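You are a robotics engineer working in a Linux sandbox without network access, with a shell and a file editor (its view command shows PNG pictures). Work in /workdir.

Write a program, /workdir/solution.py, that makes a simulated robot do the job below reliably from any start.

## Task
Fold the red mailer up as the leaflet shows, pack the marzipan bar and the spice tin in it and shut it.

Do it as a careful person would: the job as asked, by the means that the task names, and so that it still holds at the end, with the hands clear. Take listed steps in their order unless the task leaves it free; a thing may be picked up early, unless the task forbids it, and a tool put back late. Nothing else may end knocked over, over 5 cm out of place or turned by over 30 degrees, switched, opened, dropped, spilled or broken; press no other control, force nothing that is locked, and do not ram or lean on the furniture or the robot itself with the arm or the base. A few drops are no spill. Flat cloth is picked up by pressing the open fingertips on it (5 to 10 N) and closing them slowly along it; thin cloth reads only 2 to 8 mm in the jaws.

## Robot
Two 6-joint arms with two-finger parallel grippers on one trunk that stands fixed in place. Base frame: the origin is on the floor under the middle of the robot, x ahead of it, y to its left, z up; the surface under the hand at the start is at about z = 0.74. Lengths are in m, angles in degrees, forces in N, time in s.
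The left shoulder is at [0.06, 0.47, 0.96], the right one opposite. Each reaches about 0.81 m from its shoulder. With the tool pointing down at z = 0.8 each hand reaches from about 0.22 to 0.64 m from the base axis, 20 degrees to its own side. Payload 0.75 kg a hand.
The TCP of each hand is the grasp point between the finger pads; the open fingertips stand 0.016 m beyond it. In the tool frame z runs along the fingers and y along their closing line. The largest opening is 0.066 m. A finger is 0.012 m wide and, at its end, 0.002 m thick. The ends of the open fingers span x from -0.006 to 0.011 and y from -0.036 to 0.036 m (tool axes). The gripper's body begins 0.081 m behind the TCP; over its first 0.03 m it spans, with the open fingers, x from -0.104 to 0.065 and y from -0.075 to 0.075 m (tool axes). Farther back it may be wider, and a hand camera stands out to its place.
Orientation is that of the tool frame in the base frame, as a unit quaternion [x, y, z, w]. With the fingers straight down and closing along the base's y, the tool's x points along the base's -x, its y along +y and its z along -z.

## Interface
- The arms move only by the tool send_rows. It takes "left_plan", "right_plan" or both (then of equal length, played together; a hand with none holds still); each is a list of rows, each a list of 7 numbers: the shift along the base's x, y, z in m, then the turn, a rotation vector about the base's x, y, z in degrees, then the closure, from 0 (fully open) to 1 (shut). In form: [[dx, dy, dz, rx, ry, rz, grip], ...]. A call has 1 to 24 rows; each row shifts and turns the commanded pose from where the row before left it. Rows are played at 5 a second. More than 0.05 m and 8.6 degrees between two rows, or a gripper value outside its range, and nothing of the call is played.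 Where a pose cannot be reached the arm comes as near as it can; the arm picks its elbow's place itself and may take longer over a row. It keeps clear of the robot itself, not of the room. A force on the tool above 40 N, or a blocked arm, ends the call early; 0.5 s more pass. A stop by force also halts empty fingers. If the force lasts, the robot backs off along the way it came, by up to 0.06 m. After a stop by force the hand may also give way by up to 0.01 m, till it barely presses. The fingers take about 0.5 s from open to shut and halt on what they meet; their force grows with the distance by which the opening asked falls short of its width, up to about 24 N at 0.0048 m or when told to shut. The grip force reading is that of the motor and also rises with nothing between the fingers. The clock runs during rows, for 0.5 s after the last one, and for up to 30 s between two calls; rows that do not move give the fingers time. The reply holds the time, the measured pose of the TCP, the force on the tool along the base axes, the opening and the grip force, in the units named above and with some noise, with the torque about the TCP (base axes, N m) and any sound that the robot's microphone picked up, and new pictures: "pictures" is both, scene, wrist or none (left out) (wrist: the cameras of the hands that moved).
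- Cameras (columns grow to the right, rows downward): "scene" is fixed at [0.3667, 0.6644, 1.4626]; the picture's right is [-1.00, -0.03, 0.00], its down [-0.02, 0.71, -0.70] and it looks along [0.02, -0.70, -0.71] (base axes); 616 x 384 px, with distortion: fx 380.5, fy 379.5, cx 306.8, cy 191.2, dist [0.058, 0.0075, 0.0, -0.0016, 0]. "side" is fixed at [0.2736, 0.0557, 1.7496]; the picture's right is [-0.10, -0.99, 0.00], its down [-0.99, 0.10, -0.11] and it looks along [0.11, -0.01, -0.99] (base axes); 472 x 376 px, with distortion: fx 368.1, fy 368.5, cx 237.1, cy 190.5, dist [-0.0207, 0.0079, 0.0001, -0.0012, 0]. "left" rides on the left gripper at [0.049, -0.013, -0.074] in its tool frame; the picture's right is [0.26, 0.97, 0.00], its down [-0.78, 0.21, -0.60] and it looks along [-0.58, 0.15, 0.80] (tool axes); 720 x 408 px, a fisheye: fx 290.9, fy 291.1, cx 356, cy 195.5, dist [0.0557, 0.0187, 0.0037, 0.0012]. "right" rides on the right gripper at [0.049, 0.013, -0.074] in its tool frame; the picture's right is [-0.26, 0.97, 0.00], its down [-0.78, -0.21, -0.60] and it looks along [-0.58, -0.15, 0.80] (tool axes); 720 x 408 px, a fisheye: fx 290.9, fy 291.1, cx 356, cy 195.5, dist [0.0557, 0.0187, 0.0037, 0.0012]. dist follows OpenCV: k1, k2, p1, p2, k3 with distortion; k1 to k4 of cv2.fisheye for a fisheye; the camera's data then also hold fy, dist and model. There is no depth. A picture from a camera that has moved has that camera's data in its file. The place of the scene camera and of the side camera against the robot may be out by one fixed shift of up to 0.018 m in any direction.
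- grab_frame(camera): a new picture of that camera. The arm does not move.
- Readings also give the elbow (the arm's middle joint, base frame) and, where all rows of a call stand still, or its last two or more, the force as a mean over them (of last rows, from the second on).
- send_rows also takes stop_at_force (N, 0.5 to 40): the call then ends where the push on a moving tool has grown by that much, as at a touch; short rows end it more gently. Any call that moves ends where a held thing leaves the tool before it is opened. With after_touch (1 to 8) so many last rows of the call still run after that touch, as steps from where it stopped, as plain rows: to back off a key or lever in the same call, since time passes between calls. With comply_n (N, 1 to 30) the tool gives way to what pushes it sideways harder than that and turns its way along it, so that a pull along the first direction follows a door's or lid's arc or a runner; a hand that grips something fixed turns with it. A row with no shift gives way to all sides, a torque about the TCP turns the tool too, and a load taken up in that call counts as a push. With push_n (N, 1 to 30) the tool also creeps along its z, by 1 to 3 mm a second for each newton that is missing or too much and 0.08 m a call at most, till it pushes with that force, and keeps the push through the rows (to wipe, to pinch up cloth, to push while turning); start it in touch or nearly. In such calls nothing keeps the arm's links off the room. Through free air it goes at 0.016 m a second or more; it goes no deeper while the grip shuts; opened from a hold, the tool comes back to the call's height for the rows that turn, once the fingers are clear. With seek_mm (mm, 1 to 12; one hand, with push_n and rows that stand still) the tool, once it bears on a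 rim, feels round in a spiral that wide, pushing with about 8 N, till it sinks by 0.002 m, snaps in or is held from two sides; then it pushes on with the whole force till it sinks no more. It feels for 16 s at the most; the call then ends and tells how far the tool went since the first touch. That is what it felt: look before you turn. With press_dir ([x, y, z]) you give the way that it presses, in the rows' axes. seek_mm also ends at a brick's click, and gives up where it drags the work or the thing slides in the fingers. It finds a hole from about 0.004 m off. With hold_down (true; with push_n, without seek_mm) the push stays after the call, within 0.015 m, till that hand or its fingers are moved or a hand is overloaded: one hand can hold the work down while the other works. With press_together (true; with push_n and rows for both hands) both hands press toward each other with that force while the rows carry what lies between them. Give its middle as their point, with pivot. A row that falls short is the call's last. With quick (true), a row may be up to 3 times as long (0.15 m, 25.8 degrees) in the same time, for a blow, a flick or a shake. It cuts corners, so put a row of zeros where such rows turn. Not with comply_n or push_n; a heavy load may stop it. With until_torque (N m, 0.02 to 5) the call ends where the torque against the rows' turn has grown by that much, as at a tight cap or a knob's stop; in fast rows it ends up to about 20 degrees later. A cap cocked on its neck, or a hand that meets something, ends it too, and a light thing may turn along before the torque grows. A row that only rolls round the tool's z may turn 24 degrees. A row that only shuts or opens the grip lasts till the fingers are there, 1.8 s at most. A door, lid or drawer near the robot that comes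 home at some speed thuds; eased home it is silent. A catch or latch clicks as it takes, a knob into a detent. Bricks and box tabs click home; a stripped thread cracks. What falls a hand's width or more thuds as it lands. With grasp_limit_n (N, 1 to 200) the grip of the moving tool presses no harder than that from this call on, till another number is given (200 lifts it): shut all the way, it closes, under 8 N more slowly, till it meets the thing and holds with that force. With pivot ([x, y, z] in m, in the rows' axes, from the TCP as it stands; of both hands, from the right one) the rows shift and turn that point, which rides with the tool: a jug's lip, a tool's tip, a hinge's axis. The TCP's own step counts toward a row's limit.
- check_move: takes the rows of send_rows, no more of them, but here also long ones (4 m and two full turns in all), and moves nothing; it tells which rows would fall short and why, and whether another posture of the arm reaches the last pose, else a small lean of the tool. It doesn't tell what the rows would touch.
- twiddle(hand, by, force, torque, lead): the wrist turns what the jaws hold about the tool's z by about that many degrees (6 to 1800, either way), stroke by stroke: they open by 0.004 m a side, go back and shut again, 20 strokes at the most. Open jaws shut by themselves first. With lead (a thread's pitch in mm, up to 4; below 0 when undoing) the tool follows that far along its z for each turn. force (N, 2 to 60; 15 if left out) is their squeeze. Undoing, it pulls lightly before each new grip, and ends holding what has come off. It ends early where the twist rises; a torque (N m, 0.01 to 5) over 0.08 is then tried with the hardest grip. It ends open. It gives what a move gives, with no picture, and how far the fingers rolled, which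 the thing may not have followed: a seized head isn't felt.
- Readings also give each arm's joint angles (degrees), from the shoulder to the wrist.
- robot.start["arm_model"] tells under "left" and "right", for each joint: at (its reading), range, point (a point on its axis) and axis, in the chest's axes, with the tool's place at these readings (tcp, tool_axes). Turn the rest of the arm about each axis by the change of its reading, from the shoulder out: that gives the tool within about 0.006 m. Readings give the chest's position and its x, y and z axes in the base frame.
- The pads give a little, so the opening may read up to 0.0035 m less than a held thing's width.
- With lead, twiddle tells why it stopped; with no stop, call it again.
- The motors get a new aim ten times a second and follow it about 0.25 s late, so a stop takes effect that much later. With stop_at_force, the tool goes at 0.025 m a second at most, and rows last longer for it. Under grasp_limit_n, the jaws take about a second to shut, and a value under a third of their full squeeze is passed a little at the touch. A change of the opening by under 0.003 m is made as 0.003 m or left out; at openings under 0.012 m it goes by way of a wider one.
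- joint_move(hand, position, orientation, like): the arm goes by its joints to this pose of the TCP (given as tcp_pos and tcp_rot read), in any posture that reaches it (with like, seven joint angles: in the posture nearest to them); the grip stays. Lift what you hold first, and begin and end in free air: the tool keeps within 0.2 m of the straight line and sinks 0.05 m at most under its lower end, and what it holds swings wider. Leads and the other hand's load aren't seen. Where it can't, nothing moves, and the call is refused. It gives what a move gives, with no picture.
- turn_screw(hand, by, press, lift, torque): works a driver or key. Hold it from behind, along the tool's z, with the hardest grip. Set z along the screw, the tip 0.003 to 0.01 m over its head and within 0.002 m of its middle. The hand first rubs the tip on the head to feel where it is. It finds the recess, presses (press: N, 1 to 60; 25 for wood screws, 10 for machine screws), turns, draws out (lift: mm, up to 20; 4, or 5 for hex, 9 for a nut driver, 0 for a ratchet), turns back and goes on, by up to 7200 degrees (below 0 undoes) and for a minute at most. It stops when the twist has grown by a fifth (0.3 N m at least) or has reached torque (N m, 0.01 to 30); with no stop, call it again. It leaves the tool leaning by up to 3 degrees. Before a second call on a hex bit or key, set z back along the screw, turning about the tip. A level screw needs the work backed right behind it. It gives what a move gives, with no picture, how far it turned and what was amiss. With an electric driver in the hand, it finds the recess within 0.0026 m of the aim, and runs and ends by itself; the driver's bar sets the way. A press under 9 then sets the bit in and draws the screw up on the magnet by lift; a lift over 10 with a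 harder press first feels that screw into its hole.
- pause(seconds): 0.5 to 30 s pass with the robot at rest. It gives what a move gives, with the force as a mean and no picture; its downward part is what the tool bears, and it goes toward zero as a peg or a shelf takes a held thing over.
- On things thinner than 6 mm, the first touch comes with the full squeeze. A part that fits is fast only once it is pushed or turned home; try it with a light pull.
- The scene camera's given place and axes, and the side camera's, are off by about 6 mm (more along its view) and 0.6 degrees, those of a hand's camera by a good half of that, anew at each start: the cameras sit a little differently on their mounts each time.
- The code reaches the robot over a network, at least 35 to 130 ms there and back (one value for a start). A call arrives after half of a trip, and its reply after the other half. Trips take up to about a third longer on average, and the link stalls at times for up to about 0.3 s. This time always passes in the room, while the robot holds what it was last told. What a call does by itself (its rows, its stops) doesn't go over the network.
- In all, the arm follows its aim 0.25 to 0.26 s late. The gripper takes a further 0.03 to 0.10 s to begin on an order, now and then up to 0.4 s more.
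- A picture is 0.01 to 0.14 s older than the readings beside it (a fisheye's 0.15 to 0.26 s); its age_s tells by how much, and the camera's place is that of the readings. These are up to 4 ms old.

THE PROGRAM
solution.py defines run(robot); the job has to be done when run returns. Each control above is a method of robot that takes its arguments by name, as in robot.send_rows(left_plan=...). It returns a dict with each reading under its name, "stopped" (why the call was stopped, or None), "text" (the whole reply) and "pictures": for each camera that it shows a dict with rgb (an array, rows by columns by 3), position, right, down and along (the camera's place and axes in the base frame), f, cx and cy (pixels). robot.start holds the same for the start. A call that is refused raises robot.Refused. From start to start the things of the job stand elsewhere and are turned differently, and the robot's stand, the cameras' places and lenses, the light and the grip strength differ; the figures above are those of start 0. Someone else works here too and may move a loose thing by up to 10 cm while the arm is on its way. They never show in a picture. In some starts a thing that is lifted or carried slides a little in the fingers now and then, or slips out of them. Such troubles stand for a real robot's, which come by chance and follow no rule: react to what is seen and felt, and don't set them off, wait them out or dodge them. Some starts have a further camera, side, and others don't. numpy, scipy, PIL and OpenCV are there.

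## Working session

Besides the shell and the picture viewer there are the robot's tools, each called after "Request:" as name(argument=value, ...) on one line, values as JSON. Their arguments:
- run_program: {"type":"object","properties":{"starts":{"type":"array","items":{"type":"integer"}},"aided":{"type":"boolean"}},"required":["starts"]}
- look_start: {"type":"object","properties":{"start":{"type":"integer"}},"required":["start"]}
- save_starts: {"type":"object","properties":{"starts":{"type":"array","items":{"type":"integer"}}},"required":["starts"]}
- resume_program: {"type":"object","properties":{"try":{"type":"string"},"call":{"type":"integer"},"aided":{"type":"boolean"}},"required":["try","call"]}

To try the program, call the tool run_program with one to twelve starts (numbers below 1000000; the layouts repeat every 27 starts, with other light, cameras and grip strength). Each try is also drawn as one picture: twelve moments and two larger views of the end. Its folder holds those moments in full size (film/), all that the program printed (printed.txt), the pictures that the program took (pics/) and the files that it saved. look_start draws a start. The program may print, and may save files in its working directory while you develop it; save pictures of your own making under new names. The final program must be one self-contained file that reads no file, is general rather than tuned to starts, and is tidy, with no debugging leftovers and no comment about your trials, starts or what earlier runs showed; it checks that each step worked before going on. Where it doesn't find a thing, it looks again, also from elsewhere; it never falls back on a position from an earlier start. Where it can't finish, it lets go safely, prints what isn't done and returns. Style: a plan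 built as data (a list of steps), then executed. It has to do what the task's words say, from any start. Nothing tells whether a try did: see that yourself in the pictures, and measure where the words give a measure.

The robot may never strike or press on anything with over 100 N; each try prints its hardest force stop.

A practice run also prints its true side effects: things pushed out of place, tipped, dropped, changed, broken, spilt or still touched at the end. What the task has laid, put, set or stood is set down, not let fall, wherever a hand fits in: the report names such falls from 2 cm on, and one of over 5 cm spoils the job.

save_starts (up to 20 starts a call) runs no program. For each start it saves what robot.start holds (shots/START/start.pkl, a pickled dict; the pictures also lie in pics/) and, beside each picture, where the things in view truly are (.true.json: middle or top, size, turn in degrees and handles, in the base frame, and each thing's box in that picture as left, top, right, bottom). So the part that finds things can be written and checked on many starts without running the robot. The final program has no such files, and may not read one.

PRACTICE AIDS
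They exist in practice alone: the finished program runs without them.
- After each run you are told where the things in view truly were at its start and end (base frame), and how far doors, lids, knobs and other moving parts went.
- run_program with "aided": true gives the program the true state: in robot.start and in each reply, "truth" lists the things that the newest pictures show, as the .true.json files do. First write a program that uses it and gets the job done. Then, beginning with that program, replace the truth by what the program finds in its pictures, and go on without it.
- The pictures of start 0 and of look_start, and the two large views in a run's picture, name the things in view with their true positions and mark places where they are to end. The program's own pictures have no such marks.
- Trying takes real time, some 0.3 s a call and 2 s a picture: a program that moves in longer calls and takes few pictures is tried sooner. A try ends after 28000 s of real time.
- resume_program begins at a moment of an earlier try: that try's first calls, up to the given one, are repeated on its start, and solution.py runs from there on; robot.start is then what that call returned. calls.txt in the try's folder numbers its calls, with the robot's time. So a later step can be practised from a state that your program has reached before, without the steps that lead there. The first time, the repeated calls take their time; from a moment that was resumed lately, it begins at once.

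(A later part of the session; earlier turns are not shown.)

```bash
cd /workdir; ls; ls src dev tools; wc -l src/* dev/*
```

```text
__pycache__
dev
log.txt
out
pics
runs
shots
solution.py
src
start0
tools
dev:
blank.py
cam.py
dbg.py
e1.py
e2.py
e3.py
e4.py
e5.py
e6.py
e7.py
kin.py
lib0.py
st.py
state.py
steps.py
tips.py
x1.py
x2.py
x3.py
x4.py
x5.py
x6.py

src:
a_geom.py
b_card.py
c_track.py
d_rig.py
e_work.py

tools:
check.py
common.py
d.sh
dry.py
env.py
f.py
h.py
lg.sh
load.py
mk.sh
q.py
s.py
st.py
state.py
tips.py
v.sh
   131 src/a_geom.py
    77 src/b_card.py
   225 src/c_track.py
   191 src/d_rig.py
    31 src/e_work.py
    43 dev/blank.py
    30 dev/cam.py
    72 dev/dbg.py
    12 dev/e1.py
    15 dev/e2.py
    15 dev/e3.py
    10 dev/e4.py
    17 dev/e5.py
    29 dev/e6.py
    21 dev/e7.py
    34 dev/kin.py
    54 dev/lib0.py
     1 dev/st.py
     3 dev/state.py
   228 dev/steps.py
    28 dev/tips.py
    31 dev/x1.py
    18 dev/x2.py
    50 dev/x3.py
    14 dev/x4.py
    28 dev/x5.py
    16 dev/x6.py
  1424 total
```

```bash
cd /workdir; cat dev/steps.py
```

```text
HOLD = 17
KEYS = ['B','lid','Lw','Lbe','F']
def lower(opening): return np.array([4, opening/2, 16.])
def upper(opening): return np.array([4, -opening/2, 16.])
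def on(panel, x, y, z=0, **angles): return apply(fold_up({k.replace('_',' '): v for k, v in angles.items()})[panel], [x,y,z])
def press_down(rig, holds, force):
    rig.follow({h: [moved(a, 10*Z), moved(a, 4*Z), a]+[moved(a, 0*Z, -force*s*Z) for s in (0.3,0.55,0.8,1)] for h, a in holds.items()}, pace=8)
def above(aim, by=70): return moved(aim, 12*Z-by*aim.pose[:3,2])
def hold(rig, hand, aim, force=HOLD):
    press_down(rig, {hand: aim}, force); rig.holder = hand
def let_go(rig, hands, rise=40):
    rig.holder = None
    rig.follow({h: [moved(rig.aimed(h), 0*Z), moved(rig.aimed(h), rise*Z)] for h in hands}, pace=10)
def watch_pose(rig):
    rig.swing({h: aim_in(rig.estimate.box, h, stance([-25,190,125], -90, 68, 180), 66) for h in HANDS})
def drag(rig, goal, frame, spot):
    E = rig.estimate; B = E.box
    down = {h: aim_in(frame, h, spot) for h in HANDS}
    rig.swing({h: moved(a, 40*Z) for h, a in down.items()})
    press_down(rig, down, 8)
    tips = {h: apply(inverse(B)@down[h].pose, TIP) for h in HANDS}
    rig.drive({h: [moved(down[h], apply(blend(B, goal, s), tips[h])-apply(B, tips[h]), -8*Z) for s in (0.25,0.5,0.75,1,1,1,1)] for h in HANDS}, 7, pace=7, rows=4)
    for h in HANDS: rep(rig, h, 'drag', ['B'])
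    E.mean[E.BOX:E.BOX+2] = goal[:2,3]; E.mean[E.BOX+5] = rotation_vector(goal)[2]; E.loosen(5, 2)
    let_go(rig, HANDS)
def lift_edge(rig, hand, hinge, width, keys, under, opening, dip=76, push=6.5, lift=3, most=45, roll=-90, aside=0):
    """hinge: frame whose y points from the crease to the edge; under: azimuth, dip and roll of the finger that goes under"""
    frame = rig.estimate.box@sided(hand, hinge)
    at = lambda y, z, f=(0,0,0), x=0: aim_in(frame, hand, stance([x,y,z], -90, dip, roll, 15), 30, f)
    low = lambda y, z, f=(0,0,0): aim_in(frame, hand, stance([aside,y,z], *under, opening/2), opening, f)
    tip = lambda roll=roll, below=15: apply(sided(hand, inverse(frame)@rig.tool(hand)), TIP-Y*below*np.sign(roll))
    for attempt in range(3):
        rig.swing({hand: at(width+8, 45)})
        rig.follow({hand: [at(width+4, 6)]}, pace=10); rig.settle([hand])
        rig.follow({hand: [at(width+3, 0.5), at(width+3, 0.5, (0,0,-1.5))]}, pace=3)
        z0 = tip()[2]; log('down', tip())
        rig.follow({hand: [at(width-1, z0, (0,-push,0))]*3}, pace=1.5)
        x, r = tip()[:2]; log('seat', tip(), tr(rig.reply, keys))
        arc = lambda a, r, f, up=0: at(r*cos(a), z0+r*sin(a), apply(spin(X*a), [0,-f,up]), x)
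        out = []
        for a in np.array([0.06,0.18,0.35,0.55,0.77,1])*most:
            rig.drive({hand: [arc(a, r, push, lift*min(1, a/7))]}, lift, pace=4, rows=5)
            t = tip()-z0*Z; reached = np.arctan2(t[2],t[1])/RAD
            out.append('(%.1f %.1f a%.1f %s)' % (t[0]-x, np.hypot(t[1],t[2])-r, reached, tr(rig.reply, keys[:1]).split('=')[-1]))
            if np.hypot(t[1],t[2]) < r-6: break
        log('arc', *out)
        rig.follow({hand: [arc(a*.7,r,3), arc(a*.6,r+10,0), at(r+18, z0+40)]}, pace=6)
        rig.swing({hand: low(r+18, z0+35)})
        rig.follow({hand: [low(r+10, z0+10), low(r+5, z0+4)]}, pace=8); rig.settle([hand])
        log('off', tip(under[2], opening/2), tr(rig.reply, keys))
        rig.drive({hand: [low(r-6, z0+3.5)]}, 4, pace=3)
        rig.follow({hand: [low(r-6, z0, (0,0,-2))]}, pace=2)
        t = tip(under[2], opening/2); log('under', t, tr(rig.reply, keys))
        if t[1] < r-3 and t[2] < z0+1.6 or rig.reply is None: return z0
        rig.follow({hand: [low(r+5, z0+6), low(r+18, z0+35)]}, pace=6)
    raise Trouble('edge')
def get_under(rig, hand, low, width, depth, spot, force, keys, by=11, height=3.5):
    """low(y, z): aim of the finger that goes under an edge at y = width"""
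    E = rig.estimate; B = E.box; helper = other(hand); A = {k: E.angles[k] for k in ('back','lid')}; by += max(0, A['back']-73)
    def at(turn, off):
        a = aim_in(B, helper, stance(apply(spin(Y*turn,[57,0,0]), on('lid',195,25,CARD+off, **A)), -30,52,-20)); return a
    rig.swing({helper: at(0,45), hand: low(width+20,35)})
    rig.follow({helper: [at(0,8), at(0,0), at(by/2,0), at(by,0)], hand: [low(width+12,10), low(width+8,height+1)]}, pace=7)
    rig.settle([hand]); rep(rig, hand, 'tipped', keys)
    rig.follow({hand: [low(width-depth,height)]}, pace=4); rep(rig, hand, 'in', keys)
    rig.follow({helper: [at(by/2,0), at(0,0), at(0,45)]}, pace=8)
    rig.swing({helper: above(spot, 90)}); rep(rig, hand, 'rested', keys)
    hold(rig, helper, spot, force); rep(rig, hand, 'held', keys); E.expect('back', min(A['back'], 73), 3)
def behind(b, r, y, phi, gam):
    u=np.array([cos(b),0,sin(b)]); n=np.array([sin(b),0,-cos(b)]); s=cos(gam)*(cos(phi)*Y+sin(phi)*n)+sin(gam)*u
    return tool_at(np.array([56.5,y,1.4])+r*u+1.4*n,-s,-u,LOWER)
def back1(rig):
    E = rig.estimate; B = E.box; L = lambda *a: aim_in(B, 'left', *a); R = lambda *a: aim_in(B, 'right', *a)
    spot = R(resting(175,45, -60, 55, -65))
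    rig.swing({'right': above(spot)}); hold(rig, 'right', spot, 14)
    z0 = 1+lift_edge(rig, 'left', shift([186,87,0]), 52.2, ['Lw'], (-90,35,-90), 66)
    spot = R(resting(-32,44, -71, 46, -105))
    let_go(rig, ['right'], 25); rig.follow({'right': [moved(spot, 25*Z)]}, pace=15); hold(rig, 'right', spot)
    K = [(3,125,112,-35,0),(8,110,84,-32,0),(20,88,80,-25,5),(45,80,80,-10,12),(70,78,80,3,18),(90,72,80,14,20),(107,68,80,30,22)]
    P = [folded(L(behind(*k), 66), back=k[0], left_wing=max(12,-k[3])) for k in K]
    rig.drive({'left': [folded(L(stance([186,128,z0+2.5], -90, 35, below=33), 66), left_wing=15)]}, 4, pace=3); rep(rig,'left','under',KEYS,LOWER)
    rig.drive({'left': P}, 10, pace=7); rep(rig,'left','top',KEYS,LOWER)
    rig.drive({'left': [P[-2], P[-3]]}, 10, pace=10)
    rig.follow({'left': [folded(L(behind(44,80,80,-8,12), 66), back=52), L(behind(44,80,160,-8,12), 66), L(behind(60,120,200,-10,30), 66)]}, pace=10); rep(rig,'left','rest',KEYS,LOWER)
    let_go(rig, ['right'])
    E.expect('back', 50, 6); E.expect('lid', 1, 3); E.expect('left wing', 12, 5); E.expect('left back ear', 0, 3); E.loosen(2,1)
def crease(rig, h, aim, way, keys, force=10, wait=12):
    for f in (force*0.6, force):
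        rig.follow({h: [moved(aim, 0*Z, f*way)]*2}); rep(rig,h,'crease',keys)
    rig.take(rig.robot.pause(seconds=wait)); rep(rig,h,'held',keys)
def back2(rig, top=143):
    E = rig.estimate; B = E.box; L = lambda *a: aim_in(B, 'left', *a); R = lambda *a: aim_in(B, 'right', *a)
    spot = R(resting(-38,-10, -5, 43, 75))
    rig.swing({'right': moved(spot, 40*Z), 'left': L(behind(50,100,200,-5,20), 66)})
    hold(rig, 'right', spot)
    rig.follow({'left': [L(behind(44,74,160,-6,14), 66), L(behind(44,70,80,-6,14), 66)]}, pace=10)
    K = [(54,68,80,-6,14),(70,64,80,3,18),(90,62,80,18,22),(105,61,80,32,22),(124,58,78,48,22),(135,56,76,60,20),(top,55,76,66,15)]
    P = [folded(L(behind(*k), 66), back=k[0]) for k in K]
    rig.drive({'left': P[:5]}, 16, pace=7); rep(rig,'left','124',KEYS,LOWER)
    rig.drive({'left': P[3::-1]}, 16, pace=12); rep(rig,'left','off',KEYS,LOWER)
    spot = R(resting(-106,-20, -20, 43, 75))
    let_go(rig, ['right'], 12); rig.follow({'right': [moved(spot, 12*Z)]}, pace=15); hold(rig, 'right', spot, 14)
    rig.drive({'left': P[1:]}, 8, pace=8); rep(rig,'left','top',KEYS,LOWER)
    crease(rig, 'left', P[-1], B[:3,:3]@[-0.4,0,-0.9], KEYS)
    rig.follow({'left': P[4:1:-1]}, pace=12)
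    rig.follow({'left': [folded(L(behind(64,64,80,0,18), 66), back=78), L(behind(64,90,170,0,18), 66)]}, pace=10); rep(rig,'left','rest',KEYS,LOWER)
    let_go(rig, ['right']); E.expect('back', 86, 6); E.expect('lid', 0, 3); E.loosen(2,1)
def front(rig, h='right', y=-18, top=144, az=-5, roll=90, SP=(28,77,-85,42.5,120)):
    E = rig.estimate; B = E.box; L = lambda *a: aim_in(B, h, *a); R = lambda *a: aim_in(B, other(h), *a)
    keys = ['F','B','Lfe','Rfe']; part = lower(44) if (h == 'left') == (roll < 0) else upper(44)
    spot = R(resting(*SP))
    get_under(rig, h, lambda r, z: L(stance([-56.5-r,y,z], az, 54, roll, 33), 66), 60, 10, spot, 16, keys)
    at = lambda p, dip, w=44: L(stance(p, az, dip, roll, below=w/2), w)
    K = [(20,54,52),(45,52,52),(70,52,52),(95,52,52),(120,52,54),(140,52,56),(top,52,58)]
    P = [folded(at(on('front', -56.5-r, y, front=b), dip), front=b) for b, r, dip in K]
    rig.drive({h: P}, 8, pace=7); rep(rig,h,'top',keys,part)
    crease(rig, h, P[-1], B[:3,:3]@[0.45,0,-0.9], keys, 11)
    rig.follow({h: P[5:2:-1]}, pace=12)
    rig.follow({h: [folded(at(on('front', -108.5, y, front=64), 52), front=78), moved(at(on('front', -108.5, y, front=64), 52), [-20,0,50])]}, pace=10); rep(rig,h,'rest',keys,part)
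    let_go(rig, [other(h)], 10); rig.follow({other(h): [above(spot)]}, pace=15); need(rig,'F',70); E.expect('front', 86, 6); E.loosen(2,1)
def square(rig):
    E = rig.estimate
    drag(rig, shift([335,0,TABLE]), shift(E.box[:3,3]), resting(40,85, -70, 55, -65)); watch_pose(rig); watch(rig, 'A'); keep(rig, 'A')
def first(rig):
    E = rig.estimate
    back1(rig); watch_pose(rig); watch(rig, 'half'); keep(rig, 'half')
    drag(rig, shift([472,0,TABLE])@spin(Z*15), E.box, resting(-28,130, -90, 55, -110)); watch_pose(rig); watch(rig, 'B'); keep(rig, 'B')
def walls(rig):
    back2(rig); watch_pose(rig); watch(rig, 'back'); keep(rig, 'back')
    front(rig); watch_pose(rig); watch(rig, 'walls'); keep(rig, 'walls')

CENTRE = (14,30,-48,71,-143)
def ear(rig, h, which, top=156):
    E = rig.estimate; B = E.box; L = lambda *a: aim_in(B, h, *a); name = 'left %s ear' % which; own = '%s %s ear' % (h, which)
    keys = ['F','B',h[0].upper()+'fe',h[0].upper()+'be']; s = 1 if which == 'back' else -1; wall = E.angles[which]
    def at(psi, turn, dip, lean=0, d=38, r=22, off=1.5):
        p = on(name, s*(56.5+r), 95+d, -off, **{which: wall+lean, name: psi})
        return folded(L(stance(p, -90+s*turn, dip, 90)), **{own: psi, which: wall+lean})
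    start = at(0,-6 if s > 0 else 0,42,0,36,22,18)
    rig.swing({h: above(start, 60)}); rig.follow({h: [start]}, pace=12)
    K = [(25,-4 if s > 0 else 0,42,4),(55,0,42,4),(90,4,42,0),(120,8,42,-3),(140,11,42,-6),(top,15,42,-9)]
    rig.drive({h: [at(*k) for k in K+K[-1:]]}, 8, pace=7); rep(rig,h,'top',keys)
    rig.take(rig.robot.pause(seconds=6))
    out = at(76,0,44,0,38,24); out.folds[own] = 92
    rig.follow({h: [at(*K[3]), out, moved(out, B[:3,:3]@[0,(30 if h == 'left' else -30),40])]}, pace=10); rep(rig,h,'rest',keys)
    need(rig, keys[2+(s>0)], 65); E.expect(own, 92, 8)
def ears(rig, order=('back','front')):
    E = rig.estimate
    for h in HANDS[::-1]:
        spot = aim_in(E.box, other(h), resting(*CENTRE))
        rig.swing({other(h): above(spot, 90), h: aim_in(E.box, h, stance([0,190,90], -90, 45, 90))}); hold(rig, other(h), spot, 13)
        for which in order: ear(rig, h, which)
        shot(rig)
        let_go(rig, [other(h)], 10); rig.follow({other(h): [above(spot, 90)]}, pace=15); E.loosen(2,1)
        watch_pose(rig); watch(rig, 'ears'+h); keep(rig, 'ears'+h)
def to_c(rig):
    drag(rig, shift([412,0,TABLE]), rig.estimate.box, resting(0,132, -90, 55, 120)); watch_pose(rig); watch(rig, 'C'); keep(rig, 'C')

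def chain(phi, theta):
    top = np.interp(theta, (0,20,45,135,150,180), (0,11,33,122,115,90))
    return {'left outer': phi, 'left top': top, 'left inner': theta-top}
def knee(rig, h, x=-25, roll=-90, az=-90, SP=(1,-110,-85,53,180), top=142):
    E = rig.estimate; B = E.box; L = lambda *a: aim_in(B, h, *a); H = h[0].upper()
    keys = ['F','B',H+'o',H+'t',H+'i',H+'fe',H+'be']
    fold = lambda a, phi, theta: folded(a, **{k.replace('left', h): v for k, v in chain(phi, theta).items()})
    spot = aim_in(B, other(h), resting(*SP))
    shut = lambda p, dip=43: L(stance(p, az, dip, roll), 0)
    near = aim_in(B, other(h), resting(SP[0], -87, SP[2], 57, SP[4]))
    get_under(rig, h, lambda r, z: shut([x,r,z]), 228, 8, near, 14, keys, by=14)
    at = lambda theta, s, x, dip, phi=0: fold(shut(on('left inner', x, 168+s, -1.5, **chain(phi, theta)), dip), phi, theta)
    for k in ((10,50,x,43,3),(25,48,x,43,12),(45,46,-15,43,24),(55,45,-10,43,48)):
        rig.drive({h: [at(*k)]}, 8, pace=7); rep(rig,h,'set %d' % k[4],keys)
    rig.follow({h: [at(30,46,-12,43,28), at(18,46,-15,43,15)]}, pace=10); rep(rig,h,'back',keys)
    let_go(rig, [other(h)], 12); rig.follow({other(h): [moved(spot, 14*Z)]}, pace=8); hold(rig, other(h), spot, 15); rep(rig,h,'held',keys)
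    K = [(50,46,-15,43),(62,45,-10,43),(80,45,-5,43),(100,45,0,45),(125,45,0,48),(top,45,0,50)]
    for k in K+K[-1:]:
        rig.drive({h: [at(*k)]}, 8, pace=6); rep(rig,h,'knee %d' % k[0],keys)
    rig.follow({h: [at(*K[3]), at(*K[2]), fold(at(50,45,0,45),0,65), moved(at(45,45,0,45), 25*Z)]}, pace=10); rep(rig,h,'rest',keys)
    let_go(rig, [other(h)], 5); rig.follow({other(h): [above(spot, 100)]}, pace=15)
    for k, v in chain(15,65).items(): E.expect(k.replace('left', h), v, 6)
    E.loosen(2,1)
def side(rig, h, tilt=(0,24), x=0, roll=-90, az=-90, SP=(4,25,-86,68,165)):
    E = rig.estimate; B = E.box; L = lambda *a: aim_in(B, h, *a); H = h[0].upper()
    keys = ['F','B',H+'o',H+'t',H+'i',H+'fe',H+'be']
    fold = lambda a, phi, theta: folded(a, **{k.replace('left', h): v for k, v in chain(phi, theta).items()})
    spot = aim_in(B, other(h), resting(*SP))
    def straddle(phi, theta, r, s, off=0):
        a, b = on('left outer', x, 98.3+r, -off, **chain(phi, theta)), on('left inner', x, 168+s, -0.5, **chain(phi, theta))
        a[2] = max(a[2], 3); across = unit(a-b); mid = (a+b)/2
        dip = np.degrees(np.arctan2(across[1], -across[2])); pose = stance(mid, -90, dip, roll)
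        return fold(L(spin(-across*np.interp(dip, (42,72), tilt), mid)@pose, np.linalg.norm(a-b)), phi, theta)
    start = fold(moved(straddle(3,134,56,42), B[:3,:3]@[0,(55 if h == 'left' else -55),0]), 15, 65)
    rig.swing({other(h): above(spot, 90), h: L(stance([0,230,130], -90, 45, -90))}); hold(rig, other(h), spot, 14)
    if h == 'right': erect(rig, h); keep(rig, 'erect')
    rig.swing({h: above(start, 70)})
    rig.follow({h: [start]}, pace=10); rig.settle([h])
    for k in ((3,134,57,42),(8,130,54,42),(20,120,54,42),(38,108,54,42),(60,88,55,43),(80,72,55,44),(89,68,55,44),(90,95,50,45),(90,120,35,45),(90,145,24,45),(90,165,19,45)):
        rig.drive({h: [straddle(*k)]}, 8, pace=6); rep(rig,h,str(k[:2]),keys)
    shot(rig); keep(rig, 'roll'+h)
    last = straddle(90,180,18,45); last.opening = 0
    rig.follow({h: [last]*4}, pace=2); rep(rig,h,'pinch w%.1f' % rig.width[h],keys); keep(rig, 'pinch'+h)
    last = moved(last, 0*Z); last.opening = 30
    rig.follow({h: [last]*3}); rep(rig,h,'open',keys)
    rig.follow({h: [above(last, 50)]}, pace=10); rep(rig,h,'away',keys)
    let_go(rig, [other(h)], 10); rig.follow({other(h): [above(spot, 90)]}, pace=15); E.loosen(2,1)
    for k in chain(0,0): E.expect(k.replace('left', h), 90, 3)

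def park(rig, h, name):
    t = [t for t in things(rig.reply) if t['name'] == name][0]; s = 1 if h == 'left' else -1
    yaw = (t['yaw']+90) % 180-90
    at = lambda p, yaw, z, w: Aim(tool_at([*p[:2], TABLE+z], -Z, -heading(yaw, 0)), w)
    p = np.array(t['centre'])*1000; goal = [300, s*375]
    rig.swing({h: at(p, yaw, 60, 66)}); rig.follow({h: [at(p, yaw, 25, 66)]}, pace=12); rig.settle([h])
    rig.follow({h: [at(p, yaw, 5, 66)]}); rig.follow({h: [at(p, yaw, 5, 0)]*2}, grasp_limit_n=5 if s > 0 else 12); log('grasp', rig.width[h], rig.reply[h+'_gripper_force'])
    rig.follow({h: [at(p, yaw, 17, 0), at(goal, -s*90, 17, 0), at(goal, -s*90, 5, 0)]}, pace=10); log('down', rig.miss(h), rig.width[h])
    rig.follow({h: [at(goal, -s*90, 5, 66)]*3+[at(goal, -s*90, 70, 66)]}, pace=12, grasp_limit_n=200)
    rig.look(h); log([t for t in things(rig.reply) if t['name'] == name])
def erect(rig, h):
    E = rig.estimate; B = E.box; L = lambda *a: aim_in(B, h, *a); keys = ['F','B','lid']
    wing = E.angles[h+' wing']
    at = lambda b: folded(L(stance(on('left wing', 190, 112, -1.5, back=b, left_wing=wing), -105, 25, -90)), back=max(b, 73))
    rig.swing({h: above(at(60), 50)}); rig.follow({h: [at(60), at(75), at(85), at(91)]}, pace=8); rep(rig,h,'back',keys)
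    rig.follow({h: [at(80), above(at(75), 70)]}, pace=8)
    at = lambda b: folded(L(stance(on('front', -108, 70, -1.5, front=b), -45, 50, -90)), front=max(b, 73))
    rig.swing({h: L(stance([-40,190,120], -60, 45, -90))})
    rig.swing({h: above(at(52), 50)}); rig.follow({h: [at(52), at(75), at(85), at(95)]}, pace=6); rep(rig,h,'front',keys)
    rig.follow({h: [at(75), above(at(70), 60)]}, pace=8); rep(rig,h,'erect',keys)
    E.expect('front', 86, 3); E.expect('back', 86, 3)
```

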